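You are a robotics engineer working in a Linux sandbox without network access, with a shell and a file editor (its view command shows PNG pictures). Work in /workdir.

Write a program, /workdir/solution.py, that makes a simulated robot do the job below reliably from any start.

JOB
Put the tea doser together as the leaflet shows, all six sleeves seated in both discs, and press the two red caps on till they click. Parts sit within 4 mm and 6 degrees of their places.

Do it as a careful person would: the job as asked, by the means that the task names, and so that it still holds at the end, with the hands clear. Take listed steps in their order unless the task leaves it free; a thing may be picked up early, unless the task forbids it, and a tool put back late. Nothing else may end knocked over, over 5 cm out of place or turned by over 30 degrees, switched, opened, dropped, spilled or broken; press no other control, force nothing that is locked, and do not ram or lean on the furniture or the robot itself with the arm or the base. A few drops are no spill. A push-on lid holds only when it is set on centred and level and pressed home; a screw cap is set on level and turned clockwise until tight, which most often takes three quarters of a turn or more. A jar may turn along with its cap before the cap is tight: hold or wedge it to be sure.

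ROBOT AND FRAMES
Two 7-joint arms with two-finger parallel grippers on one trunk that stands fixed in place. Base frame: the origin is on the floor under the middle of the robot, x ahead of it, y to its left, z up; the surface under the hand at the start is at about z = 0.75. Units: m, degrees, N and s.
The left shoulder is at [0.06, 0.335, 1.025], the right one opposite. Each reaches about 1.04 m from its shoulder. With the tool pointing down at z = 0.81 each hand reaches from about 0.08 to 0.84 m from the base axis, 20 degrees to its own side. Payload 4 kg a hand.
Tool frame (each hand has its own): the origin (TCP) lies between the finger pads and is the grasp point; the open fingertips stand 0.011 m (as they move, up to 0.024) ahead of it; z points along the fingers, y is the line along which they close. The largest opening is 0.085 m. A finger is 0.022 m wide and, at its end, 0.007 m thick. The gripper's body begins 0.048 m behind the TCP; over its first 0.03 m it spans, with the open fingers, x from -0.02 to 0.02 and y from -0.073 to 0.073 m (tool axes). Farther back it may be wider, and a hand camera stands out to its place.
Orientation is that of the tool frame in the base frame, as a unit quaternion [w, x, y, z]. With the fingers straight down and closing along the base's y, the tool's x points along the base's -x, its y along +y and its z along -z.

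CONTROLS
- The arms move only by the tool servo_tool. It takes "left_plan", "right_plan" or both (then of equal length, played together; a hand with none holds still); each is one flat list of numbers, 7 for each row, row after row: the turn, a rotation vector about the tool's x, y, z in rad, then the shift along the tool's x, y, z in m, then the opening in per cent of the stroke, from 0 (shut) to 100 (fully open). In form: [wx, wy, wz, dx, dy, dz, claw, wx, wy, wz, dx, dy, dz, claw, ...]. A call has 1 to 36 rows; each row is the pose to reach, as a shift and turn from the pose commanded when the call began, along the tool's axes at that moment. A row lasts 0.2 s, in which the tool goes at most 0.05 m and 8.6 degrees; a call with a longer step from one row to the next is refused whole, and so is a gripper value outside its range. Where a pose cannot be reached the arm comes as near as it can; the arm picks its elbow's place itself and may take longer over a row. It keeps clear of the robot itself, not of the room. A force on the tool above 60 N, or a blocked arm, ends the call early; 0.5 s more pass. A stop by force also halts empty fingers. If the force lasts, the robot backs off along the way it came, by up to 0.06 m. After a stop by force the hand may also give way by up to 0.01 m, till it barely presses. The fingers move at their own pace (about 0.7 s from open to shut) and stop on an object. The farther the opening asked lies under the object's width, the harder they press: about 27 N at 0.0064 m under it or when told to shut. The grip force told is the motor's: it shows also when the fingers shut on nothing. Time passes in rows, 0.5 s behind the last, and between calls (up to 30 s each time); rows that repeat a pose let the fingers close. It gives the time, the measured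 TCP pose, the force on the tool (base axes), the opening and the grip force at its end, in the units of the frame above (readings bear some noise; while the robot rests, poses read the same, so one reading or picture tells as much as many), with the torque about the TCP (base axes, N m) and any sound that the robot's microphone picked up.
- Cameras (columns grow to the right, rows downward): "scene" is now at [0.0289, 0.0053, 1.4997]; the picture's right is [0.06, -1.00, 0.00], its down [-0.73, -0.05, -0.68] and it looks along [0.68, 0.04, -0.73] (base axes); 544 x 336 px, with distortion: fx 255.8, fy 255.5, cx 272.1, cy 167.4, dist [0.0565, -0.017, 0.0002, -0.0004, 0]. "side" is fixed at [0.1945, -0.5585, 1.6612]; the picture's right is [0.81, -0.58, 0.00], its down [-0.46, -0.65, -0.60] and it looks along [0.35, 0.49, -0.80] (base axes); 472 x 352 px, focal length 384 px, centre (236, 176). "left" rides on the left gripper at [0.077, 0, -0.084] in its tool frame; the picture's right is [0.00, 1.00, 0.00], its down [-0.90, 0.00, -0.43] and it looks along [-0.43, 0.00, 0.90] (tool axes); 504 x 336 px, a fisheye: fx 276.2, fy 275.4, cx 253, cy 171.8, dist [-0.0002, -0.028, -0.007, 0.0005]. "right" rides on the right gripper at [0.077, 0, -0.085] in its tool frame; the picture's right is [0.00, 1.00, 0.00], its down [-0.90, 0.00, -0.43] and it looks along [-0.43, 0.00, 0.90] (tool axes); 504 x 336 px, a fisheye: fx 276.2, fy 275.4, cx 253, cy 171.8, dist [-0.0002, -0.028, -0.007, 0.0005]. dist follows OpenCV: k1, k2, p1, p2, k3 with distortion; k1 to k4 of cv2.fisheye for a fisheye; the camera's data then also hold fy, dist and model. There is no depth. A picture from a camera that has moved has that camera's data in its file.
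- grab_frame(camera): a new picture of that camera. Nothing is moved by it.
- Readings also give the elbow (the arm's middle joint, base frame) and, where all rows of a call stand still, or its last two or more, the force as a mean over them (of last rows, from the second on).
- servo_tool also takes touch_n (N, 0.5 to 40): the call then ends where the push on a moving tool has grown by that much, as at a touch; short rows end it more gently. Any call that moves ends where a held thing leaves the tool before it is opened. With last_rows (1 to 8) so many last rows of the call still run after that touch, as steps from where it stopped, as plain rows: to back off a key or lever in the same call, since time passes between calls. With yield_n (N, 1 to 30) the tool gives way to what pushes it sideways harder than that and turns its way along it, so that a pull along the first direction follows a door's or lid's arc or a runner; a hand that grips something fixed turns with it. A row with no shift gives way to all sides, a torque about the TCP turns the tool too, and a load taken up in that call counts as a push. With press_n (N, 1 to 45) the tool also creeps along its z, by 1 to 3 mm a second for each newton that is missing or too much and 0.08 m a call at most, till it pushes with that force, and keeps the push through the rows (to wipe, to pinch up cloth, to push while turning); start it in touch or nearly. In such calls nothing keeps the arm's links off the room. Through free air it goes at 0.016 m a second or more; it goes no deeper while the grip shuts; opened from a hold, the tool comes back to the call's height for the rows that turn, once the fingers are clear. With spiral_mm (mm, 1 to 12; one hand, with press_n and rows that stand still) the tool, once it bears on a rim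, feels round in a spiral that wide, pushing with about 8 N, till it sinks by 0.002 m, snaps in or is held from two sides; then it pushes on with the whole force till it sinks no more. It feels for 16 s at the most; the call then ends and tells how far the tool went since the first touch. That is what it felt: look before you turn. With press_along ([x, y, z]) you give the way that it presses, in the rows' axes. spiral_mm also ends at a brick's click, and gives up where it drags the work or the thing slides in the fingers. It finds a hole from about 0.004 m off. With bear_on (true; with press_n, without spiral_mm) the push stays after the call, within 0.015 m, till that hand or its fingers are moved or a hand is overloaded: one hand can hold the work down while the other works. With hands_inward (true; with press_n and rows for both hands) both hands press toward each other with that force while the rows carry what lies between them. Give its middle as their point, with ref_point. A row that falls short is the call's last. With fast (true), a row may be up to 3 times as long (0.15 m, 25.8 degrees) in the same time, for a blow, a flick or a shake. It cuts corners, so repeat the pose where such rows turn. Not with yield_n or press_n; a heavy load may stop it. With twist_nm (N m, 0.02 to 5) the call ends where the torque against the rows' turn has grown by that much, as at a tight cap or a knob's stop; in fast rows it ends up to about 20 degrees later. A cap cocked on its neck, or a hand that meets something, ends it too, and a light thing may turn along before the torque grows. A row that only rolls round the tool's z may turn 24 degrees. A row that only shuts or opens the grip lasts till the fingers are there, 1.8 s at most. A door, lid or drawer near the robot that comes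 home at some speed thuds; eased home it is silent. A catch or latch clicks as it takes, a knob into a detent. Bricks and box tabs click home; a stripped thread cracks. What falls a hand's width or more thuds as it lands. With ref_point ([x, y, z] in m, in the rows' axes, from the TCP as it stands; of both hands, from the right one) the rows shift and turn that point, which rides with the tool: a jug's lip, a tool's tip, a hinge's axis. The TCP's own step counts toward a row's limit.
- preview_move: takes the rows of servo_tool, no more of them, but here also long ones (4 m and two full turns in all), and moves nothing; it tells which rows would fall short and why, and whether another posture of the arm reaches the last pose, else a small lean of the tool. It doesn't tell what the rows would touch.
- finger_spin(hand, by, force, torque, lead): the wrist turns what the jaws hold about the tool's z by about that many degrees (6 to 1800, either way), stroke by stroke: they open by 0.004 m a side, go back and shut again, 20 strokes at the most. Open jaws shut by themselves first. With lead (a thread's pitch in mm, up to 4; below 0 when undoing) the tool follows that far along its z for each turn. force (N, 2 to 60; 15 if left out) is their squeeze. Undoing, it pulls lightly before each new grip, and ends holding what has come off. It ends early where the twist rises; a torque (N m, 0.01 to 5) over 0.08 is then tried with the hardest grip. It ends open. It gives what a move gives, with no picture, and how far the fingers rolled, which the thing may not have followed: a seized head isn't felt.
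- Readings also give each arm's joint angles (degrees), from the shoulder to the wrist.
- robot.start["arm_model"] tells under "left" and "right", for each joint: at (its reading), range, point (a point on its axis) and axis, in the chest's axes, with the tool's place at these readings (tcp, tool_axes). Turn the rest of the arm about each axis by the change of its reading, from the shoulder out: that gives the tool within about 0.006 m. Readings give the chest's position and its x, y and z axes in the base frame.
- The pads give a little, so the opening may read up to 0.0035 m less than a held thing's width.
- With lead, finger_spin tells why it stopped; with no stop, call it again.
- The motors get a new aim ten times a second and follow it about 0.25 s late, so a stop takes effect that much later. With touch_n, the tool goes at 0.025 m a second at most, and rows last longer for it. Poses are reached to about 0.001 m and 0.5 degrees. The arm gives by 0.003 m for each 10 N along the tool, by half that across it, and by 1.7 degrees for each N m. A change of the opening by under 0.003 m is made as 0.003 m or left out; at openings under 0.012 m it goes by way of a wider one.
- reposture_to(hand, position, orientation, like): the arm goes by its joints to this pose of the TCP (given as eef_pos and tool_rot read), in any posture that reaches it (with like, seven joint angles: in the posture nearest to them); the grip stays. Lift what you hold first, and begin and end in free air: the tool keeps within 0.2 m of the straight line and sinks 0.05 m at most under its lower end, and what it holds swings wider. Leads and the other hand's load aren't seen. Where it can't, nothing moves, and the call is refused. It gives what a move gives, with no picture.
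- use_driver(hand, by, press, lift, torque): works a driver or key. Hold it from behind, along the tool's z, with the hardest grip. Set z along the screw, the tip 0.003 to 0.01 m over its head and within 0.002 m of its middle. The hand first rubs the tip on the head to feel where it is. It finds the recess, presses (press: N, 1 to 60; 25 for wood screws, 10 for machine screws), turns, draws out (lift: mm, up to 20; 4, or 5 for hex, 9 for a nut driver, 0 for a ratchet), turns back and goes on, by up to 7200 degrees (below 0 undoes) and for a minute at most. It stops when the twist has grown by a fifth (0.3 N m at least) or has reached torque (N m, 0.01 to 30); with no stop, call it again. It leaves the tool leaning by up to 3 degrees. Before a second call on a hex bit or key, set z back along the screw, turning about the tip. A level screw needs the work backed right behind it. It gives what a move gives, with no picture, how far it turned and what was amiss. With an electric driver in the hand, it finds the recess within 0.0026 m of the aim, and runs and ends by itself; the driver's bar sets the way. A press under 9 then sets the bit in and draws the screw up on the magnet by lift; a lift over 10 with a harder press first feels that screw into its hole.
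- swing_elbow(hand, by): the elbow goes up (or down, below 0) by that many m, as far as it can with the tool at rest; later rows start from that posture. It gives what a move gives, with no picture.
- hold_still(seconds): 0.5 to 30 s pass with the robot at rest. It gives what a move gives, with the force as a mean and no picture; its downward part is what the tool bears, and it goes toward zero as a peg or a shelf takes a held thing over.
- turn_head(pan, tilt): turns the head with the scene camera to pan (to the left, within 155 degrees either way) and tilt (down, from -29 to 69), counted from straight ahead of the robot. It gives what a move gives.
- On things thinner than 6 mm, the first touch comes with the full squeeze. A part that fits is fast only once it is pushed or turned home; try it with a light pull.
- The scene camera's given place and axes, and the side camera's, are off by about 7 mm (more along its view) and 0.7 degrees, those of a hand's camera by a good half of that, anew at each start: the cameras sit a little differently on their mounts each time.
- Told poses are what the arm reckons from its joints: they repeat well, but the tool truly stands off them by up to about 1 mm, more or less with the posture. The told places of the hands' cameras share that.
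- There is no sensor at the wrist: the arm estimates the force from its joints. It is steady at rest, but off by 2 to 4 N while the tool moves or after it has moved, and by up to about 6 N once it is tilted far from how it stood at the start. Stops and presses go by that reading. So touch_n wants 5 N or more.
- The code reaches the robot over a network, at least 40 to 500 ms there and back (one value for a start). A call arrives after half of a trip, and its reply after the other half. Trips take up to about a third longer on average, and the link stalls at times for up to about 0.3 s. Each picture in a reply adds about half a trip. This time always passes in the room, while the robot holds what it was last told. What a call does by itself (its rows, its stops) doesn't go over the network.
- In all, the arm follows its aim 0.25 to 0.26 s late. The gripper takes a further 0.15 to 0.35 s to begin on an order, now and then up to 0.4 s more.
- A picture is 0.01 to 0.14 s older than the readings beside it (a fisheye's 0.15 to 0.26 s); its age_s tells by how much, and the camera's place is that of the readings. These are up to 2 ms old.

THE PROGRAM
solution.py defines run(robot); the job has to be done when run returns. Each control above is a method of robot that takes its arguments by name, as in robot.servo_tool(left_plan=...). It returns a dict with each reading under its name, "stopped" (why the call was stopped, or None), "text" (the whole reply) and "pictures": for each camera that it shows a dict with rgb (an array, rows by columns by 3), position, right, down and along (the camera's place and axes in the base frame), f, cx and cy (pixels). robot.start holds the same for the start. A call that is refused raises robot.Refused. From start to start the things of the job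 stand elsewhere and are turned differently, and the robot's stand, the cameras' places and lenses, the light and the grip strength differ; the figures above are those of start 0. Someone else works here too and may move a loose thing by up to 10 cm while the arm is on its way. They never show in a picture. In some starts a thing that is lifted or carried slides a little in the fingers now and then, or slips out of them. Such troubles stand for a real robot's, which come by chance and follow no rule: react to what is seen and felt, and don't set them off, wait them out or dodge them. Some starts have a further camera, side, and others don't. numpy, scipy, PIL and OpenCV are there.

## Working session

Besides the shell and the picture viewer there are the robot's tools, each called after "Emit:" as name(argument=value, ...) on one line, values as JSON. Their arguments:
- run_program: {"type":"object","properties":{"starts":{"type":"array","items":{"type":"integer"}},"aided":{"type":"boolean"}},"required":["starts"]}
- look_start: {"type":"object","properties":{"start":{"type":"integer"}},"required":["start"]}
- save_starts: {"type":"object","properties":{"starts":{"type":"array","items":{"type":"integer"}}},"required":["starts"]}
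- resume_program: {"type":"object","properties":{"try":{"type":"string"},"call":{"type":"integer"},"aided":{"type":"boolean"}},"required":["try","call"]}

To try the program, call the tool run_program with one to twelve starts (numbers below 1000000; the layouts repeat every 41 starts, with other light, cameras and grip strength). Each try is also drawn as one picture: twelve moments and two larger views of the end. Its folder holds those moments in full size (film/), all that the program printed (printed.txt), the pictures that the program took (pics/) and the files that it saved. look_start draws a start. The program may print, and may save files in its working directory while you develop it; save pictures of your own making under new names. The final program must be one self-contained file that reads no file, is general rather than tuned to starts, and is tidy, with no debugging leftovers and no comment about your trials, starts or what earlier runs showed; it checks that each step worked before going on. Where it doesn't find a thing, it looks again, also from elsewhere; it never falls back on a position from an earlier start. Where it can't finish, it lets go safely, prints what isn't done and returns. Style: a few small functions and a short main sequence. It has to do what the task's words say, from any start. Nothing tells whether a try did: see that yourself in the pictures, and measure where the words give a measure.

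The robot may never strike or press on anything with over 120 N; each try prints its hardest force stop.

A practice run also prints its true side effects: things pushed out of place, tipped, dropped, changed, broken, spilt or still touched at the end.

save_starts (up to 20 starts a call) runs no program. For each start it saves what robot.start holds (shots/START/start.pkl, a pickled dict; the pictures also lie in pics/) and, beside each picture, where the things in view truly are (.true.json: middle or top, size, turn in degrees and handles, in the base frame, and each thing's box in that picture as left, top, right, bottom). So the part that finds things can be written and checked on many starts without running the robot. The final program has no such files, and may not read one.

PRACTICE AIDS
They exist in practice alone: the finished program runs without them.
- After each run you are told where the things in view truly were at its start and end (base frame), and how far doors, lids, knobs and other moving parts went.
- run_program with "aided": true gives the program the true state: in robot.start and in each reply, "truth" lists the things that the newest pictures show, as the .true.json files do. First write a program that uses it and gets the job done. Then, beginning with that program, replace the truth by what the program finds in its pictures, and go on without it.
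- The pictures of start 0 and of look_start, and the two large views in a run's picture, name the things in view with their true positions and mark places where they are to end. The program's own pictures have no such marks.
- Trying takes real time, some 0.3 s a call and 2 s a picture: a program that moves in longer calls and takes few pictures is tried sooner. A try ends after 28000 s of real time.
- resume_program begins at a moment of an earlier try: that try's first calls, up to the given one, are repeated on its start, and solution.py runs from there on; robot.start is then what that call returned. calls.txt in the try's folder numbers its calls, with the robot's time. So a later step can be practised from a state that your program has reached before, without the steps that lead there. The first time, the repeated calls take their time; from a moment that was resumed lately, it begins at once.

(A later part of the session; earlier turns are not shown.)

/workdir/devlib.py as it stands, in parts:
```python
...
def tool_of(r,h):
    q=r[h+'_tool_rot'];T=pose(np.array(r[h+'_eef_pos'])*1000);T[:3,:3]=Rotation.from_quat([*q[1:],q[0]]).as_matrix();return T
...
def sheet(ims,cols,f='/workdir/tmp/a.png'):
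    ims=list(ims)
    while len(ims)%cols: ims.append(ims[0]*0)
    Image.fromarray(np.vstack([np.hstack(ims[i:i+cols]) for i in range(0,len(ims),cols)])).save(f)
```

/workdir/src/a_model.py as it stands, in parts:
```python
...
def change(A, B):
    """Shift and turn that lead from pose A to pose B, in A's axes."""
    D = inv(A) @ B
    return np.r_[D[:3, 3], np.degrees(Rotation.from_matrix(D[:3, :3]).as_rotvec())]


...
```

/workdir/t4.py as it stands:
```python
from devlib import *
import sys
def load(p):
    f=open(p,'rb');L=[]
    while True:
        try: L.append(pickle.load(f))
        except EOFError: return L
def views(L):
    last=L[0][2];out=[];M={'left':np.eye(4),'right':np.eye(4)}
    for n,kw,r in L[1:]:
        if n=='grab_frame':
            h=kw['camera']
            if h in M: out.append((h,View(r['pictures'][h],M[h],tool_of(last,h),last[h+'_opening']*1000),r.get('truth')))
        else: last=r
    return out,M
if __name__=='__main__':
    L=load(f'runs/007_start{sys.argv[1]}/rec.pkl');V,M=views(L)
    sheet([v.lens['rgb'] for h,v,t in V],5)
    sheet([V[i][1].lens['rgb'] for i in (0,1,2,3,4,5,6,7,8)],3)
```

```bash
cd /workdir && cut -c1-260 runs/008_start12/log.txt | sed -n '1,125p'
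```

```text
      servo right 11 {} at [ 601.6 -210.2 1069.9] miss [ 1.4  0.2  0.8 -0.1 -0.2  0.3] F [-1.1 -0.7  0.3] open 85.1 None t=15.9  
      [pic 4 ]
      servo right 13 {} at [ 544.9 -319.5  984.3] miss [-0.2  0.1 -0.5 -0.2  0.3 -0.1] F [1.5 0.6 0.1] open 85.1 None t=21.2  
      [pic 6 ]
      servo right 18 {} at [ 589.2 -263.5  995.7] miss [-0.1  0.5  0.2 -0.1 -0.  -0.2] F [-1.9 -1.6  0.7] open 85.1 None t=25.6  
      [pic 8 ]
      servo right 11 {} at [ 465.7 -257.5  982.9] miss [-0.1  0.5  0.3  0.1  0.   0.1] F [-0.6  0.4  0.4] open 85.1 None t=29.3  
      [pic 10 ]
   mount [-3.01  2.51 -1.88 -0.37 -0.29  0.23]
      servo right 14 {} at [ 599.4   -0.  1049. ] miss [-1.  -0.2  0.6 -0.1  0.   0. ] F [-0.8  0.4  0.4] open 85.1 None t=34.1  
      [pic 12 ]
   found [('stand', 623.1, 62.5, 168.8), ('lid', 638.4, -276.4, 0.0), ('hopper', 636.9, -166.5, 0.0), ('beaker', 639.3, -374.0, -0.0), ('bridge', 527.5, -190.2, 90.5), ('spacer', 528.7, -283.5, -0.0), ('cap', 528.8, -333.4, -0.0), ('cap', 529.3, -383.5, 0.0)]
STEP beaker tilt 25 headings -5 -1
      servo right 18 {} at [ 636.2 -373.9  864.9] miss [ 0.9  0.1  0.5  0.2 -0.  -0. ] F [0.4 0.8 0.9] open 85.1 None t=52.7  
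      [pic 14 ]
   part 0.98 [ 0.6  0.1 -0.2 -0.   0.   0. ]
      servo right 3 {} at [ 636.2 -373.6  835. ] miss [ 0.4  0.   0.1  0.2 -0.  -0. ] F [0.4 0.2 0.3] open 58.4 None t=54.2  
      servo right 6 {'touch_n': 10} at [ 636.6 -373.5  809.9] miss [ 0.7 -0.1  0.4  0.1 -0.  -0. ] F [0.4 0.3 1.3] open 58.4 None t=56.0  
      servo right 4 {} at [ 636.6 -373.5  810.1] miss [ 0.6 -0.1  0.1  0.  -0.  -0.2] F [0.  0.6 1.4] open 45.5 None t=58.0  
      [pic 18 ]
      TRUTH catch beaker (0.641, -0.374, 0.778) -89.0 0 [0.754, 0.802]
   gripped 0.88 [ 0.   1.2 -0.4 -0.   0.  -0. ] off [-0.7  1.2 -0.7 -0.   0.  -0.2]
      servo right 24 {} at [ 459.9   82.9 1020.1] miss [-0.8 -0.5  0.6 -0.3 -0.1  0.2] F [-0.2 -0.5  0.7] open 45.5 None t=63.7  
      [pic 20 ]
      TRUTH catch beaker (0.465, 0.082, 0.988) -85.0 0 [0.964, 1.012]
   held 0.88 [ 0.   0.1 -0.2 -0.3  0.1  0. ]
   stand 0.78 [ 1.   0.1 -0.2  0.  -0.   0.3]
      servo right 6 {} at [518.6  80.8 909.9] miss [-0.3 -0.4  0.9 -0.2  0.1 -0. ] F [ 0.7  0.3 -0.1] open 45.5 None t=65.8  
      servo right 5 {} at [518.4  80.4 827. ] miss [-0.7  0.   1.2 -0.3  0.1 -0. ] F [-0.1  0.   0.4] open 45.5 None t=67.4  
      [pic 23 ]
      TRUTH catch beaker (0.524, 0.08, 0.795) -85.0 0 [0.771, 0.819]
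   held 0.84 [ 0.2  0.2  0.4 -0.   0.4  0. ]
   stand 0.62 [-1.  -0.3 -0.8  0.   0.   0.4]
   aligned? [-0.7  0.5  9.1 -0.3  0.3 -0.4]
      servo right 3 {} at [518.6  79.4 827.2] miss [ 0.3  0.2 -1.3  0.3 -0.3  0.1] F [-1.2  1.2 -0.3] open 45.5 None t=68.9  
   aligned [-0.6  0.1  9.3  0.3  0.3  0.1]
      servo right 7 {'touch_n': 7} at [519.1  79.8 818.2] miss [ 2.3 -0.5 -3.7  0.   0.   0. ] F [0.6 0.3 3. ] open 45.5 stopped in row 7 (right hand): the force on the tool changed by as much as was asked; the commanded pose now lies on the row's line, as far
   down [-0.   0.5  0.3  0.3  0.3  0.1]
      [pic 26 ]
      TRUTH catch beaker (0.524, 0.08, 0.786) -84.0 0 [0.762, 0.81]
   held 0.77 [-0.2  0.   0.1  0.1  0.2 -0. ]
   stand 0.66 [-0.1 -0.1 -0.8  0.   0.   0. ]
      servo right 4 {} at [519.   79.9 818.3] miss [-0.  -0.1 -0.1  0.   0.5 -0. ] F [-0.4 -0.2  1.4] open 51.4 None t=73.0  
      servo right 5 {} at [518.4  79.7 910.9] miss [-0.2  0.  -0.7  0.1  0.  -0.1] F [-0.8  0.8 -1.7] open 51.4 None t=74.6  
      [pic 29 ]
   SEATED beaker 0.9 [ 0.4  0.1 -0.5 -0.1 -0.1  0. ]
      servo right 24 {} at [ 470.5 -459.9 1070.9] miss [ 0.8 -0.1 -0.6 -0.   0.3  0.1] F [ 0.7  0.4 -0.6] open 51.4 None t=80.2  
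      servo left 13 {} at [ 599.7  209.2 1070. ] miss [-0.3  0.8 -0.1  0.2 -0.1 -0.1] F [-1.8  1.5  2.1] open 85.1 None t=83.5  
      [pic 32 ]
      servo left 13 {} at [540.2 407.1 981.1] miss [ 0.1 -0.   0.   0.2 -0.   0.1] F [-1.1  2.9  0.9] open 85.1 None t=88.1  
      [pic 34 ]
      servo left 18 {} at [584.4 350.8 993.5] miss [-0.3  0.3 -0.7 -0.   0.1 -0. ] F [-0.9  2.3 -0.3] open 85.1 None t=92.5  
      [pic 36 ]
      servo left 11 {} at [460.7 344.8 981. ] miss [ 0.6  0.4 -0.6 -0.1 -0.2 -0. ] F [-0.8  1.4  1.3] open 85.1 None t=96.9  
      [pic 38 ]
   mount [-2.64 -2.14 -4.36  0.07  0.09 -0.56]
      servo left 16 {} at [ 599.8    0.1 1049.9] miss [-0.2 -0.  -0.  -0.2  0.   0.2] F [-1.8  2.   0.1] open 85.1 None t=101.3  
      [pic 40 ]
   found [('stand', 624.9, 62.2, 169.1), ('cup disc', 616.6, 269.2, 48.4), ('cover disc', 607.8, 423.2, 48.3), ('sleeve', 515.4, 217.5, -0.0), ('sleeve', 512.6, 266.7, -0.0), ('sleeve', 509.6, 315.7, -0.0), ('sleeve', 501.1, 462.7, 0.0), ('sleeve', 504.0, 413.
STEP cup disc tilt 30 headings -22 -21
      servo left 15 {} at [610.6 271.1 848.7] miss [-0.1  0.5 -0.2 -0.1 -0.   0.1] F [-1.5  1.8  0.9] open 60.5 None t=116.9  
      [pic 42 ]
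   part 0.7 [ 0.1  0.7  0.2 -0.   0.  -0.5]
      servo left 3 {} at [610.1 271.9 819. ] miss [-0.   0.3 -0.6 -0.1  0.  -0. ] F [0.9 2.5 0.5] open 38.5 None t=118.3  
      servo left 6 {'touch_n': 10} at [610.3 272.3 793. ] miss [-0.5 -0.1  0.3 -0.   0.  -0. ] F [0.  2.4 1.3] open 38.5 None t=120.2  
      servo left 4 {} at [610.3 272.4 793.2] miss [-0.3 -0.2  0.  -0.   0.  -0. ] F [-0.2  2.5  1.5] open 25.9 None t=122.2  
      [pic 46 ]
      TRUTH cup disc (0.617, 0.269, 0.769) -72.0 0 [0.754, 0.784]
   gripped 0.77 [ 1.4  0.4  0.1 -0.   0.   0.2] off [ 1.3  0.1  0.6 -0.   0.   0.2]
      servo left 15 {} at [ 502.6  108.3 1003.2] miss [ 0.  -0.3 -0.2  0.1  0.  -0.1] F [ 1.   3.2 -0.5] open 25.9 None t=126.1  
      [pic 48 ]
      TRUTH cup disc (0.509, 0.105, 0.979) -71.0 0 [0.964, 0.994]
   held 0.77 [-0.1 -0.4  0.   0.2  0.2  0.1]
   stand 0.82 [-0.2 -0.1 -0.1  0.1 -0.1  0.1]
      servo left 6 {} at [618.2  63.9 983.6] miss [-0.2 -0.2  0.2  0.1 -0.1 -0.1] F [-2.7  2.6 -0.2] open 25.9 None t=128.2  
      servo left 3 {} at [617.9  63.7 980.7] miss [-0.4  0.1  0.   0.1 -0.2 -0.1] F [-0.9  1.7 -0.5] open 25.9 None t=129.4  
      [pic 51 ]
      TRUTH cup disc (0.624, 0.061, 0.956) -71.0 0 [0.941, 0.972]
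   held 0.76 [ 0.3  0.3  0.  -0.3 -0.1  0.1]
   stand 0.91 [ 0.7 -0.8 -0.  -0.  -0.  -0.4]
   aligned? [-0.2 -0.3 97.8 -0.1  0.   0.6]
      servo left 3 {} at [618.4  63.8 979.1] miss [ 0.6  0.1  0.2  0.   0.1 -0.1] F [-0.1  0.6  1.2] open 25.9 None t=130.9  
   aligned [ 0.1 -0.7 96.2 -0.1  0.   0.1]
      servo left 36 {'touch_n': 7} at [618.4  64.1 908.6] miss [ 0.5 -0.2 -0.1  0.   0.  -0.1] F [-0.1  1.2 -0.6] open 25.9 None t=138.7  
      servo left 15 {'touch_n': 7} at [617.7  63.4 883.5] miss [ 2.3  0.7 -4.1 -0.1  0.2 -0.1] F [-2.3  3.   2.2] open 25.9 stopped in row 15 (left hand): the force on the tool changed by as much as was asked; the commanded pose now lies on the row's line, as 
   down [-0.7 -0.5  0.6 -0.2  0.   0.1]
      [pic 55 ]
      TRUTH cup disc (0.624, 0.06, 0.859) -71.0 0 [0.844, 0.874]
   held 0.75 [-0.2 -0.1 -0.1  0.8  0.5 -0.1]
   stand 0.79 [ 0.4  0.4  0.4  0.1 -0.1  0.4]
      servo left 4 {} at [617.6  64.5 883.3] miss [-0.5 -1.  -0.1  0.   0.   0. ] F [-1.8  2.5  1.5] open 31.8 None t=144.8  
      servo left 5 {} at [617.8  63.9 983.8] miss [ 0.2 -0.2  0.3  0.  -0.2  0.2] F [-0.6  2.1 -0.6] open 31.8 None t=146.4  
      [pic 58 ]
      TRUTH cup disc (0.624, 0.061, 0.859) -71.0 0 [0.844, 0.874]
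   SEATED cup disc 0.64 [-0.1  0.6  0.2 -0.1 -0.  -1. ]
STEP sleeve tilt 10 headings -40 -17
      servo left 16 {} at [514.1 218.8 860.4] miss [ 0.3 -0.1 -0.4  0.2 -0.1  0.2] F [-1.   2.   2.9] open 59.8 None t=153.5  
      [pic 60 ]
   part 0.96 [-0.   1.3  0.  -0.  -0.  -0. ]
      servo left 3 {} at [514.  220.1 830.2] miss [ 0.2 -0.1 -0.2  0.2 -0.1  0.2] F [0.7 0.8 1.1] open 38.1 None t=154.9  
      servo left 6 {'touch_n': 10} at [514.1 220.6 804.8] miss [-0.1 -0.6  0.2  0.1 -0.   0.1] F [0.3 2.6 0.5] open 38.1 None t=156.8  
      servo left 4 {} at [514.  220.5 804.8] miss [-0.1 -0.3  0.1  0.1 -0.   0.1] F [-0.1  2.4  0.6] open 25.2 None t=158.8  
      [pic 64 ]
      TRUTH dosing sleeve (0.516, 0.218, 0.774) -86.0 1 [0.754, 0.794]
   gripped 0.64 [ 1.3  1.4  0.1  0.   0.  -0. ] off [ 1.   0.9  0.3 -0.2  0.1  0.1]
      servo left 15 {} at [ 621.8   65.7 1012.9] miss [ 0.5 -0.4  0.2 -0.2 -0.2  0.1] F [-0.1 -0.6 -0.2] open 25.2 None t=162.7  
      [pic 66 ]
      TRUTH dosing sleeve (0.624, 0.065, 0.982) -63.0 1 [0.962, 1.002]
   held 0.62 [ 0.  -0.7  0.2 -1.3 -0.1  0. ]
   stand 0.81 [-1.   0.4 -0.3  0.1 -0.   0.1]
   base 0.82 [ 0.3 -0.8  0.3 -0.  -0.   0.6]
      servo left 4 {} at [664.7  53.6 995.9] miss [ 0.7 -0.7  0.1 -0.1 -0.1  0. ] F [ 1.3  1.4 -0.2] open 25.2 None t=164.4  
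      servo left 5 {} at [664.3  53.8 909.5] miss [ 0.2 -0.7  0.4 -0.1 -0.1  0. ] F [-1.1  2.4  1.8] open 25.2 None t=166.1  
      [pic 69 ]
      TRUTH dosing sleeve (0.666, 0.053, 0.879) -62.0 1 [0.858, 0.899]
   held 0.59 [ 0.2 -0.2 -0.  -0.6  0.1  0. ]
   stand 0.75 [ 0.8  0.2 -0.   0.1 -0.  -0. ]
   base 0.71 [-0.5  0.2 -0.1  0.  -0.  -1.2]
   aligned? [ 1.7  1.   9.8 -0.6  0.3  1.2]
      servo left 3 {} at [663.1  51.8 908. ] miss [ 0.1 -0.1 -0.3 -0.2 -0.1 -0.2] F [ 0.6  2.5 -0.2] open 25.2 None t=167.6  
   aligned [-0.1 -0.   8.3 -0.1  0.2  0.2]
      servo left 7 {'touch_n': 7} at [663.3  51.7 899.2] miss [ 0.8 -0.2 -3.6 -0.1  0.1 -0. ] F [-1.8  3.8  5. ] open 25.2 None t=169.6  
   down [ 0.2 -0.3 -0.5 -0.2  0.1  0. ]
      [pic 72 ]
      TRUTH cup disc (0.624, 0.061, 0.859) -72.0 0 [0.844, 0.874]
```

View /workdir/runs/008_start12/film.png

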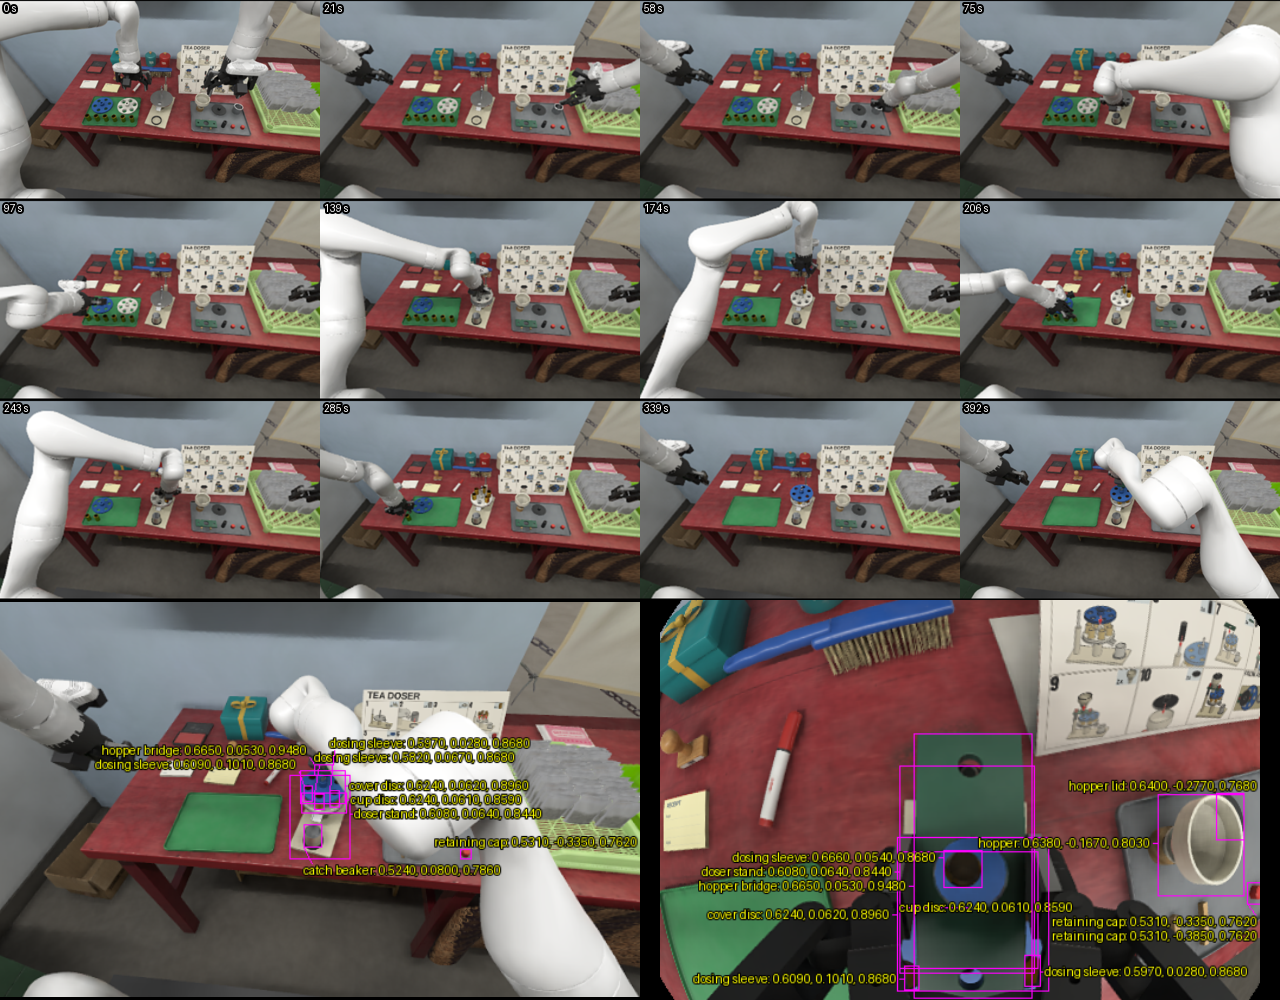

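```bash
cd /workdir && sed -n '125,$p' runs/008_start12/log.txt | grep -v -E 'servo|\[pic' | cut -c1-150 | head -190; echo; tail -22 runs/008_start3/log.txt | cut -c1-200 | head -12
```

```text
      TRUTH cup disc (0.624, 0.061, 0.859) -72.0 0 [0.844, 0.874]
      TRUTH dosing sleeve (0.665, 0.051, 0.868) -63.0 1 [0.848, 0.889]
   held 0.63 [-0.7  0.1  0.   0.2  0.  -0. ]
   stand 0.77 [-0.1 -0.1  0.1  0.1  0.  -0. ]
   base 0.67 [ 0.3 -0.1 -0.   0.  -0.  -0.6]
      TRUTH dosing sleeve (0.665, 0.052, 0.868) -63.0 0 [0.848, 0.888]
   SEATED sleeve 0.9 [ 0.4 -0.2 -0.7 -0.1 -0.  -0. ]
STEP sleeve tilt 10 headings 5 -53
   part 0.97 [-0.3  0.6  0.  -0.  -0.   0. ]
      TRUTH dosing sleeve (0.512, 0.267, 0.774) -87.0 1 [0.754, 0.794]
   gripped 0.68 [-0.3  0.5  0.2 -0.   0.   0. ] off [-0.3  0.9 -0.2  0.2 -0.1  0.1]
      TRUTH dosing sleeve (0.61, 0.056, 0.982) -144.0 1 [0.961, 1.002]
   held 0.63 [-1.   0.4  0.2 -0.6  0.5 -0. ]
   stand 0.83 [-0.6 -0.3  0.1  0.1 -0.  -0.1]
   base 0.71 [ 0.4  0.3  0.5 -0.   0.   1.2]
      TRUTH dosing sleeve (0.637, 0.02, 0.879) -144.0 0 [0.859, 0.899]
   held 0.67 [0.6 0.1 0.4 0.5 0.1 0. ]
   stand 0.84 [ 0.1 -0.4  0.4  0.1 -0.  -0.2]
   base 0.61 [-0.4  0.2 -0.1  0.  -0.   0.6]
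   aligned? [ 0.4 -0.8 10.3  0.5  0.3 -0.4]
   aligned [ 0.2  0.4  7.8 -0.2 -0.   0.1]
   down [ 0.  -0.1 -0.8 -0.  -0.   0.1]
      TRUTH dosing sleeve (0.637, 0.021, 0.868) -143.0 1 [0.848, 0.888]
   held 0.73 [ 0.1  0.1  0.6 -0.4  0.  -0. ]
   stand 0.89 [-0.1 -0.1  0.5  0.1 -0.  -0.1]
   base 0.76 [-0.2 -0.  -0.2 -0.  -0.   1.3]
      TRUTH dosing sleeve (0.637, 0.021, 0.868) -144.0 0 [0.848, 0.888]
      TRUTH dosing sleeve (0.666, 0.053, 0.868) -63.0 0 [0.848, 0.888]
   SEATED sleeve 0.94 [ 0.2 -1.3  1.  -0.1 -0.1 -0. ]
STEP sleeve tilt 25 headings -55 -65
   part 0.89 [0.1 0.3 0.  0.  0.  0. ]
      TRUTH dosing sleeve (0.51, 0.316, 0.774) -87.0 1 [0.754, 0.794]
   gripped 0.64 [ 1.1  1.   0.1 -0.   0.   0. ] off [ 0.6  1.5  0.1  0.1  0.3 -0.1]
      TRUTH dosing sleeve (0.633, 0.132, 0.983) -97.0 1 [0.962, 1.003]
   held 0.67 [-0.3 -0.2  0.5 -0.5  0.3  0. ]
   stand 0.8 [ 0.2  0.5  0.2  0.1 -0.1  0.4]
   base 0.78 [ 0.4 -0.3  0.3  0.   0.  -1.7]
      TRUTH dosing sleeve (0.651, 0.093, 0.879) -98.0 0 [0.859, 0.899]
   held 0.75 [ 0.1 -0.   0.5  0.1  0.4  0. ]
   stand 0.78 [ 0.1 -0.2  0.6  0.1 -0.2 -0.1]
   base 0.67 [-0.5  0.1  0.1 -0.  -0.  -0.3]
   aligned? [-0.5  0.4  9.6  0.3  0.3  0.3]
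   aligned [-0.7 -0.1  7.8 -0.3  0.2  0.3]
   down [-0.1 -0.3 -1.  -0.3  0.2  0.3]
      TRUTH dosing sleeve (0.652, 0.092, 0.868) -98.0 0 [0.848, 0.888]
   held 0.72 [-0.1 -0.   0.3  0.4  0.2 -0. ]
   stand 0.8 [ 0.1  0.1  0.5  0.1 -0.1  0.1]
   base 0.67 [ 0.2 -0.1 -0.1  0.   0.   1.8]
   SEATED sleeve 0.99 [ 1.2 -1.1 -0.5  0.1  0.2 -0. ]
STEP sleeve tilt 25 headings -50 10
   part 0.96 [0.3 0.2 0.  0.  0.  0. ]
      TRUTH dosing sleeve (0.508, 0.365, 0.774) -87.0 1 [0.754, 0.794]
   gripped 0.68 [ 1.1  1.8  0.1 -0.   0.   0. ] off [ 0.1  2.   0.1 -0.   0.1 -0.1]
      TRUTH dosing sleeve (0.555, 0.021, 0.982) -27.0 1 [0.962, 1.003]
   held 0.77 [ 0.  -1.5  0.6 -0.2  0.4  0. ]
   stand 0.77 [-0.1  0.2  0.2  0.1  0.1 -0.1]
   base 0.73 [ 0.5  0.3  0.3 -0.  -0.  -2. ]
      TRUTH dosing sleeve (0.596, 0.03, 0.879) -29.0 0 [0.859, 0.899]
   held 0.65 [-0.   0.2  0.5 -0.   0.4 -0. ]
   stand 0.84 [ 0.5 -0.3  0.4  0.   0.  -0. ]
   base 0.73 [-0.6  0.1 -0.2 -0.   0.   0.5]
   aligned? [ 0.8  0.4 10.1 -0.   0.3 -0.5]
   aligned [ 0.1 -0.   8.2 -0.1  0.3 -0.1]
   down [-0.2 -0.6 -0.5 -0.2  0.1 -0.2]
      TRUTH dosing sleeve (0.596, 0.029, 0.868) -29.0 0 [0.848, 0.888]
   held 0.68 [-0.1  0.4 -0.1  0.4  0.1  0. ]
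   stand 0.84 [ 0.1 -0.1  0.4  0.   0.  -0. ]
   base 0.7 [ 0.1  0.2 -0.  -0.   0.   0.1]
   SEATED sleeve 0.88 [-0.4 -1.   1.2 -0.1  0.2  0. ]
STEP sleeve tilt 20 headings 55 -36
   part 0.84 [-0.2 -0.6 -0.1  0.  -0.  -0. ]
   gripped 0.62 [-0.   0.   0.2  0.  -0.  -0. ] off [ 0.2 -0.   0.2  0.1 -0.2 -0. ]
      TRUTH dosing sleeve (0.577, 0.128, 0.983) -178.0 0 [0.962, 1.003]
   held 0.62 [-1.5  0.7  0.7 -0.3 -0.1  0. ]
   stand 0.75 [-0.6  0.3 -0.1  0.  -0.   0.3]
   base 0.7 [ 0.6 -0.9 -0.  -0.   0.   0.6]
      TRUTH dosing sleeve (0.61, 0.101, 0.879) -177.0 1 [0.859, 0.899]
   held 0.71 [ 0.3  0.3  0.3  0.1 -0.  -0. ]
   stand 0.81 [ 0.1  0.   0.3  0.1 -0.  -0. ]
   base 0.74 [-0.7  0.3  0.1  0.   0.   1.2]
   aligned? [-0.8  1.1 10.1  0.2  0.2 -1.3]
   aligned [-0.1  0.4  8.8  0.   0.1  0.1]
   down [-0.3  0.  -0.5  0.   0.1  0.1]
      TRUTH dosing sleeve (0.609, 0.101, 0.868) -176.0 0 [0.848, 0.888]
      TRUTH dosing sleeve (0.597, 0.029, 0.868) -28.0 0 [0.848, 0.888]
      TRUTH dosing sleeve (0.651, 0.092, 0.868) -97.0 0 [0.848, 0.888]
      TRUTH dosing sleeve (0.638, 0.021, 0.868) -143.0 0 [0.848, 0.888]
      TRUTH dosing sleeve (0.666, 0.053, 0.868) -62.0 0 [0.848, 0.888]
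   held 0.73 [ 0.  -0.2 -0.3 -0.2  0.1 -0. ]
   stand 0.82 [ 0.3 -0.1  0.1  0.1 -0.1 -0. ]
   base 0.73 [0.2 0.2 0.  0.  0.  0.9]
      TRUTH dosing sleeve (0.609, 0.101, 0.868) -175.0 0 [0.848, 0.888]
   SEATED sleeve 0.92 [-0.4  1.  -1.  -0.1 -0.   0. ]
STEP sleeve tilt 15 headings 30 -33
   part 0.95 [-0.5 -0.3  0.   0.  -0.   0. ]
      TRUTH dosing sleeve (0.501, 0.461, 0.774) -87.0 0 [0.754, 0.794]
   gripped 0.66 [ 0.3 -0.2  0.1 -0.   0.  -0. ] off [0.3 0.7 0.  0.2 0.  0.3]
      TRUTH dosing sleeve (0.546, 0.093, 0.983) -150.0 0 [0.963, 1.003]
   held 0.67 [-1.5  0.8  0.3 -0.5  0.4 -0. ]
   stand 0.79 [-0.5 -0.2 -0.1  0.  -0.1  0.1]
   base 0.77 [-0.2 -0.   0.1  0.  -0.   0.3]
      TRUTH dosing sleeve (0.583, 0.066, 0.88) -150.0 1 [0.86, 0.9]
   held 0.64 [ 0.4  0.2  0.2  0.3  0.1 -0. ]
   stand 0.81 [ 0.3 -0.   0.1  0.1 -0.1 -0.2]
   base 0.82 [ 0.2  0.3 -0.1 -0.  -0.  -0.1]
   aligned? [ 0.6  0.8 10.3  0.3  0.1  0.1]
   aligned [0.1 0.6 8.3 0.3 0.1 0.1]
   down [ 0.1  0.6 -1.2  0.3  0.1  0.1]
      TRUTH cup disc (0.624, 0.061, 0.859) -69.0 0 [0.844, 0.874]
      TRUTH dosing sleeve (0.582, 0.067, 0.868) -150.0 1 [0.848, 0.888]
      TRUTH dosing sleeve (0.608, 0.1, 0.868) -174.0 0 [0.848, 0.888]
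      TRUTH dosing sleeve (0.597, 0.028, 0.868) -27.0 0 [0.848, 0.888]
      TRUTH dosing sleeve (0.65, 0.093, 0.868) -96.0 0 [0.848, 0.888]
      TRUTH dosing sleeve (0.638, 0.022, 0.868) -142.0 0 [0.848, 0.888]
      TRUTH dosing sleeve (0.666, 0.054, 0.868) -61.0 0 [0.848, 0.888]
   held 0.68 [ 0.2 -0.2  0.2  0.  -0.1 -0. ]
   stand 0.77 [-0.1  0.   0.2  0.1 -0.1  0. ]
   base 0.85 [-0.   0.2 -0.1 -0.  -0.  -1.3]
      TRUTH dosing sleeve (0.582, 0.067, 0.868) -149.0 0 [0.848, 0.888]
      TRUTH dosing sleeve (0.609, 0.101, 0.868) -174.0 0 [0.848, 0.888]
   SEATED sleeve 0.87 [ 0.8 -0.4 -1.  -0.  -0.1  0. ]
STEP cover disc tilt 25 headings 18 -40
   part 0.91 [-0.8  0.7  0.1 -0.   0.  -0. ]
      TRUTH cover disc (0.607, 0.423, 0.768) -72.0 0 [0.754, 0.782]
   gripped 0.73 [ 0.5  0.7 -0.3 -0.   0.   0.2] off [ 0.3  0.7 -0.1  0.1  0.2  0.5]
      TRUTH cover disc (0.53, 0.141, 0.977) -129.0 0 [0.963, 0.991]
   held 0.79 [ 0.   1.   0.4 -0.2  0.2 -0.2]
   stand 0.66 [-0.6  0.1 -0.2  0.  -0.1  0.1]
   base 0.83 [ 1.1 -0.7  0.1  0.   0.   1.7]
      TRUTH cover disc (0.623, 0.06, 0.957) -128.0 0 [0.942, 0.971]
   held 0.78 [-0.1 -0.3  0.1 -0.1  0.1 -0. ]
   stand 0.84 [ 0.6 -1.1  0.   0.  -0.  -0.7]
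   base 0.0 [ 0.  0.  0.  0. -0. -0.]
   aligned? [ 0.5 -1.7 58.2 -0.1  0.1  0.6]
   aligned [-0.2  0.2 55.9 -0.1  0.1  0. ]
   down [ 0.6 -0.5 -2.2 -0.1  0.   0. ]
      TRUTH cover disc (0.624, 0.062, 0.896) -128.0 0 [0.882, 0.911]
      TRUTH dosing sleeve (0.639, 0.022, 0.868) -142.0 0 [0.848, 0.888]
   held 0.82 [ 0.3 -0.1  0.6  0.1  0.2 -0.2]
   stand 0.72 [ 0.1  1.2  0.3  0.1 -0.1  0.6]
   base 0.0 [-0.  0.  0.  0.  0. -0.]
      TRUTH cover disc (0.624, 0.062, 0.896) -129.0 0 [0.882, 0.91]
   SEATED cover disc 0.82 [-0.9 -0.3 -2.2  0.   0.1 -0.7]
STEP spacer tilt 30 headings -45 24
   part 0.93 [ 0.2  0.1 -0.2  0.   0.  -0. ]
      TRUTH spacer (0.531, -0.284, 0.777) -89.0 0 [0.754, 0.8]
   gripped 0.62 [ 0.8  0.5 -0.   0.   0.  -0. ] off [-0.3  0.7 -0.8  0.1  0.1  0. ]
      TRUTH spacer (0.672, 0.03, 0.987) -20.0 0 [0.964, 1.01]
   held 0.78 [ 1.3  0.9 -0.4  0.1  0.9  0. ]
   stand 0.77 [ 2.1  0.1 -0.1  0.  -0.1 -0.1]
      TRUTH spacer (0.707, 0.045, 0.966) -20.0 1 [0.943, 0.989]
   held 0.75 [-0.4 -0.2 -0.3 -0.1  0.6 -0. ]
   stand 0.78 [ 0.2 -0.6 -0.1  0.  -0.  -0.3]
   aligned? [-0.8 -0.8 69.8 -0.2  0.6  0.3]
   aligned [ 0.4 -0.5 69.2  0.1  0.2  0.2]
   down [ 0.2 -0.5 -1.7 -0.   0.2  0.2]
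      TRUTH spacer (0.707, 0.045, 0.894) -20.0 1 [0.871, 0.918]
   held 0.7 [-0.1 -0.1 -0.2 -0.1 -0.2  0. ]
   stand 0.89 [-0.2  0.8 -0.1  0.1 -0.1  0.6]
      TRUTH spacer (0.707, 0.046, 0.894) -19.0 0 [0.871, 0.917]
   SEATED spacer 0.93 [ 0.3  0.2 -3.1  0.1  0.   0. ]
STEP bridge tilt 35 headings 91 -11
   part 0.91 [ 0.1  0.6 -0.2  0.   0.   0.1]
      TRUTH hopper bridge (0.528, -0.192, 0.77) -89.0 0 [0.766, 0.774]
   gripped 0.81 [ 0.4  1.  -0.2  0.   0.   0.6] off [ 0.3  1.5 -0.7  0.5 -0.   0.6]
      TRUTH hopper bridge (0.615, 0.063, 0.969) 169.0 0 [0.965, 0.974]
   held 0.79 [-2.5  0.2 -1.1 -0.1  0.2 -0.9]
   stand 0.91 [-0.3  0.3 -0.   0.  -0.   0.4]
      TRUTH hopper bridge (0.665, 0.053, 0.948) 170.0 0 [0.944, 0.952]
   held 0.98 [-0.3 -0.4  0.1  0.  -0.4  0.3]
   stand 0.2 [-0.2  0.7 -0.  -0.   0.  -0. ]
Traceback (most recent call last):
  File "solution.py", line 829, in run
    try: _run(rec)
         ~~~~^^^^^
  File "solution.py", line 796, in run
    do_step(arm, bench, step)
    ~~~~~~~^^^^^^^^^^^^^^^^^^
  File "solution.py", line 778, in do_step
    place(arm, bench, step, part, hold, there @ inv(here))
    ~~~~~^^^^^^^^^^^^^^^^^^^^^^^^^^^^^^^^^^^^^^^^^^^^^^^^^
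  File "solution.py", line 746, in place
    hold = sight(arm, bench, step, part, hold)
  File "solution.py", line 719, in sight
    bench.track_stand(view, [part])
    ~~~~~~~~~~~~~~~~~^^^^^^^^^^^^^^
  File "solution.py", line 629, in track_stand
    raise Lost("the stand is not where it was")
<run_path>.Lost: the stand is not where it was


      TRUTH catch beaker (0.688, -0.085, 0.786) -4.0 1 [0.762, 0.81]
   held 0.51 [-0.2 -0.1  0.1  0.1  0.3 -0. ]
   stand 0.65 [-0.3 -0.1 -0.7 -0.   0.   0.1]
      servo right 4 {} at [686.7 -88.1 817.1] miss [ 2.2 -0.  -2.7  0.2  0.1 -0.7] F [-0.7  0.9 -0.7] open 51.7 None t=97.7  
      servo right 5 {} at [683.5 -88.  900.1] miss [-1.9 -6.4 10.2  1.5 -0.4 -0.3] F [-1.7  2.1 -0.8] open 51.7 None t=99.4  
Traceback (most recent call last):
  File "solution.py", line 829, in run
    try: _run(rec)
         ~~~~^^^^^
  File "solution.py", line 796, in run
    do_step(arm, bench, step)
    ~~~~~~~^^^^^^^^^^^^^^^^^^
```

```bash
cd /workdir && grep -E 'STEP|servo' runs/008_start3/log.txt | tail -13 | cut -c1-170; python - <<'EOF'
from t4 import *
L=load('runs/008_start3/rec.pkl')
for n,kw,r in L[-20:]:
    if n!='grab_frame': print(r['time'],r['right_joint angles'],r['right_elbow'])
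print(L[-1][2]['text'])
L=load('runs/008_start12/rec.pkl')
print([r['stopped'] for n,kw,r in L if r.get('stopped')][0])
sheet([cv2.resize(L[i][2]['pictures'][L[i][1]['camera']]['rgb'],None,fx=1.5,fy=1.5,interpolation=cv2.INTER_CUBIC) for i in (64,66,69,51)],2)
EOF
```

```text
      servo right 21 {} at [ 711.3 -454.   864.6] miss [-0.5 -0.1  0.2  0.1  0.2 -0.1] F [-0.8 -0.1 -1.9] open 85.2 None t=57.3  
      servo right 3 {} at [ 711.5 -454.7  834.7] miss [-0.1  0.2  0.2  0.1  0.2 -0.1] F [-1.7  1.7  0.5] open 58.5 None t=59.4  
      servo right 5 {'touch_n': 10} at [ 711.5 -454.2  809.5] miss [-0.3 -0.3  0.4  0.2  0.1 -0. ] F [-0.3  0.1  0.7] open 58.5 None t=61.1  
      servo right 4 {} at [ 711.4 -454.2  809.6] miss [-0.3 -0.2  0.1  0.2  0.1 -0. ] F [-0.7  0.2  0.6] open 45.2 None t=63.0  
      servo right 23 {} at [ 673.  -149.1 1020.3] miss [0.4 0.6 1.  0.3 0.2 0.3] F [-0.7 -0.1 -0.4] open 45.2 None t=68.6  
      servo right 6 {} at [688.9 -93.  909.7] miss [-0.5  0.5  0.  -0.1 -0.3 -0.1] F [-2.  -0.5 -1.7] open 45.2 None t=70.9  
      servo right 5 {} at [688.8 -92.1 827.2] miss [ 0.3  0.2  0.4 -0.1 -0.3 -0.1] F [ 0.4 -0.4 -1. ] open 45.2 None t=72.6  
      servo right 3 {} at [689.5 -92.3 826. ] miss [ 0.2  0.8 -0.2 -0.1 -0.1  0.2] F [-1.2  1.3 -1.7] open 45.2 None t=74.3  
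      servo right 7 {'touch_n': 7} at [688.3 -90.5 821.8] miss [ 5.  -0.9 -6.9  0.1  0.2  0.1] F [-1.   3.7  0.4] open 45.2 stopped in row 6 (right hand): the force on th
      servo right 5 {'press_n': 10, 'spiral_mm': 3, 'press_along': [-0.4432032476427592, -0.007779144294127599, 0.8963873973862874]} at [686.5 -88.9 816.9] miss [-1.2 -2.
      servo right 2 {'touch_n': 7} at [686.7 -88.5 816.9] miss [ 1.7  0.1 -2.7  0.2 -0.1 -0.8] F [ 6.8 -2.1 11.1] open 45.2 None t=95.0  
      servo right 4 {} at [686.7 -88.1 817.1] miss [ 2.2 -0.  -2.7  0.2  0.1 -0.7] F [-0.7  0.9 -0.7] open 51.7 None t=97.7  
      servo right 5 {} at [683.5 -88.  900.1] miss [-1.9 -6.4 10.2  1.5 -0.4 -0.3] F [-1.7  2.1 -0.8] open 51.7 None t=99.4  
57.3 [-33.7, 49.6, -41.2, 84.4, 52.9, 37.9, -37.4] [0.3211, -0.5121, 1.3011]
59.4 [-32.3, 51.4, -38.1, 85.7, 55.0, 34.0, -39.9] [0.3329, -0.51, 1.29]
61.1 [-30.9, 53.1, -35.2, 86.6, 56.9, 30.8, -42.1] [0.3429, -0.5069, 1.281]
63.0 [-30.9, 53.1, -35.3, 86.6, 56.9, 30.8, -42.1] [0.3429, -0.5069, 1.281]
68.6 [-19.9, 57.2, -75.2, 56.9, 38.3, 77.5, 40.4] [0.3862, -0.4588, 1.2581]
70.9 [-14.9, 65.0, -70.5, 63.1, 44.5, 64.0, 35.7] [0.424, -0.4362, 1.2079]
72.6 [-15.3, 70.9, -67.3, 67.9, 48.9, 55.7, 34.5] [0.439, -0.4439, 1.1679]
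74.3 [-15.8, 70.9, -67.2, 68.9, 49.2, 54.2, 33.9] [0.4379, -0.4468, 1.1679]
76.2 [-15.7, 71.1, -66.9, 69.1, 49.1, 53.7, 33.9] [0.4392, -0.446, 1.1658]
93.9 [-14.5, 70.1, -64.1, 68.9, 46.8, 53.0, 34.6] [0.4389, -0.4369, 1.1727]
95.0 [-14.4, 70.4, -64.4, 68.4, 46.7, 53.6, 35.8] [0.44, -0.4371, 1.1709]
97.7 [-14.3, 70.4, -64.3, 68.3, 46.5, 53.6, 35.8] [0.44, -0.4361, 1.1712]
99.4 [-14.2, 64.5, -67.3, 63.7, 41.0, 62.3, 37.5] [0.4231, -0.4309, 1.2109]
time: 99.4
left_eef_pos: [0.4698, 0.4599, 1.0702]
left_tool_rot: [0.002, 0.977, -0.001, 0.215]
left_force: [-1.2, -1.8, -1.2]
left_mean force: [-1.2, -1.75, -1.15]
left_ft_torque: [0.18, -0.08, 0.25]
left_opening: 0.0852
left_grasp_force: 0.0
left_joint angles: [-65.3, 3.1, -41.6, 105.1, -10.5, 50.3, 29.4]
left_elbow: [0.0611, 0.35, 1.445]
right_eef_pos: [0.6835, -0.088, 0.9001]
right_tool_rot: [-0.14, 0.774, 0.593, 0.173]
right_force: [-1.7, 2.1, -0.8]
right_mean force: [-1.37, 1.54, -0.51]
right_ft_torque: [-0.17, -0.38, -0.12]
right_opening: 0.0517
right_grasp_force: 0.1
right_joint angles: [-14.2, 64.5, -67.3, 63.7, 41.0, 62.3, 37.5]
right_elbow: [0.4231, -0.4309, 1.2109]
right joints allow a turn about the tool's z of: [260.0, -150.0]
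chest position: [-0.0, 0.0, 1.0246]
chest axes: [[1.0, 0.0, 0.0], [0.0, 1.0, 0.0], [0.0, 0.0, 1.0]]
head pan, tilt: [-0.5, 42.7]
stopped in row 7 (right hand): the force on the tool changed by as much as was asked; the commanded pose now lies on the row's line, as far along as the tool got
```

View /workdir/tmp/a.png

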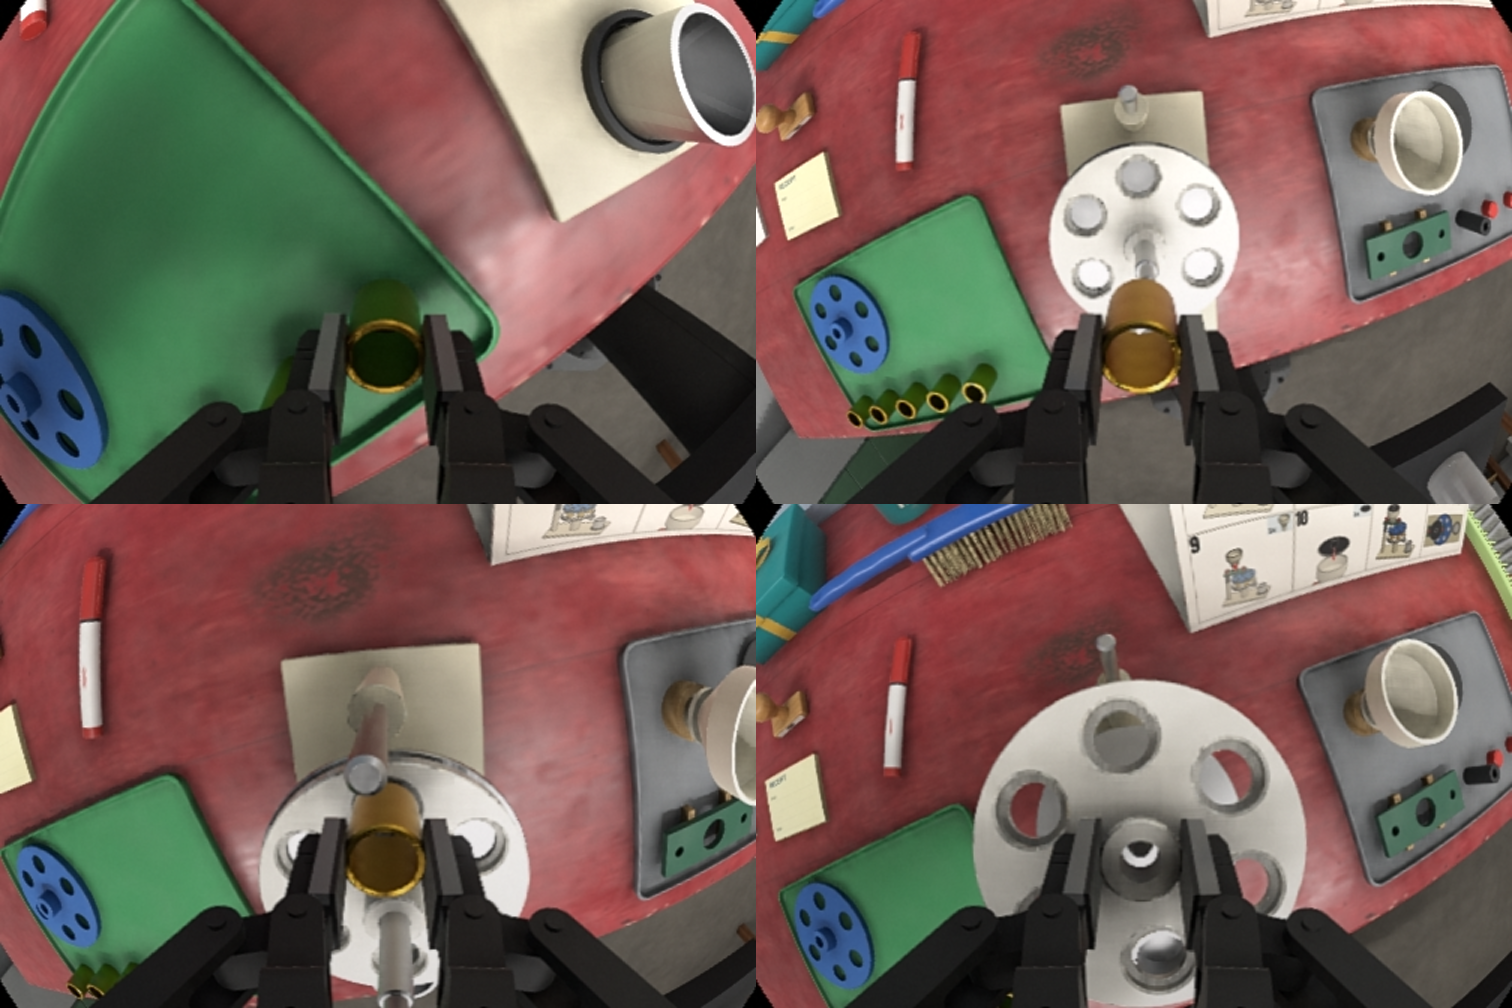

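```bash
cd /workdir && grep -v -E 'servo|\[pic' runs/008_start3/log.txt | sed -n '3,26p' | cut -c1-150;  grep spiral_mm runs/008_start3/log.txt | cut -c140-; python - <<'EOF'
from t4 import *
L=load('runs/008_start3/rec.pkl')
for n,kw,r in L[-2:]:
    print(np.array(kw['right_plan']).reshape(-1,7)*[57.3,57.3,57.3,1000,1000,1000,1])
print(change(tool_of(L[-2][2],'right'),tool_of(L[-1][2],'right')))
ims=[cv2.resize(r['pictures']['right']['rgb'],None,fx=1.5,fy=1.5,interpolation=cv2.INTER_CUBIC) for n,kw,r in L if n=='grab_frame'][-4:]
sheet(ims,2)
EOF
```

```text
STEP beaker tilt 25 headings -10 74
   part 0.91 [-0.1 -0.4 -0.2  0.   0.   0. ]
   gripped 0.77 [ 0.3 -0.5 -0.1  0.   0.   0. ] off [ 0.3 -1.   0.  -0.2  0.2 -0.2]
      TRUTH catch beaker (0.674, -0.146, 0.989) -5.0 0 [0.965, 1.013]
   held 0.26 [-0.6  0.9 -0.   0.4  0.5  0. ]
   stand 0.82 [ 0.1  0.4 -0.3 -0.1 -0.  -0.3]
      TRUTH catch beaker (0.69, -0.089, 0.796) -5.0 1 [0.771, 0.82]
   held 0.37 [ 0.5  0.2 -0.3  0.5  0.3  0. ]
   stand 0.65 [-1.1  0.7 -0.6 -0.   0.1 -0.1]
   aligned? [-0.5  0.3  9.5  0.5  0.6  0.2]
   aligned [-0.1 -0.8  8.3  0.   0.1 -0.3]
   down [ 1.8  0.6  4.1  0.1 -0.2 -0.2]
      TRUTH catch beaker (0.69, -0.087, 0.79) -6.0 1 [0.765, 0.815]
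   held 0.58 [-0.8 -0.2 -0.1  0.4  0.7 -0. ]
   stand 0.68 [ 0.5  0.4 -0.4  0.   0.  -0.2]
   spiral [ 2.8  3.1 -0.8  0.5  0.7  0. ]
   down [ 3.2  2.9 -0.9  0.4  0.8  0.8]
      TRUTH catch beaker (0.688, -0.085, 0.786) -4.0 1 [0.762, 0.81]
   held 0.51 [-0.2 -0.1  0.1  0.1  0.3 -0. ]
   stand 0.65 [-0.3 -0.1 -0.7 -0.   0.   0.1]
Traceback (most recent call last):
  File "solution.py", line 829, in run
    try: _run(rec)
         ~~~~^^^^^
6.5 -88.9 816.9] miss [-1.2 -2.2  4.8  0.3 -1.   0.1] F [ 8.6 -2.7  7.6] open 45.2 None t=93.9 ['the right tool went since the first touch: [-0.002, 0.0017, -0.0049]'] {'the right tool went since the first touch': [-0.002, 0.0017, -0.0049]}
[[-0.   -0.   -0.    0.    0.    0.   60.96]
 [-0.   -0.   -0.    0.    0.    0.   60.96]
 [-0.   -0.   -0.    0.    0.    0.   60.96]
 [-0.   -0.   -0.    0.    0.    0.   60.96]]
[[ -0.2    0.25   0.15  12.23   1.18 -28.53  60.96]
 [ -0.39   0.49   0.29  24.47   2.37 -57.06  60.96]
 [ -0.59   0.74   0.44  36.7    3.55 -85.59  60.96]
 [ -0.59   0.74   0.44  36.7    3.55 -85.59  60.96]
 [ -0.59   0.74   0.44  36.7    3.55 -85.59  60.96]]
[ 34.95  -2.77 -75.3    0.93   0.3    0.14]
```

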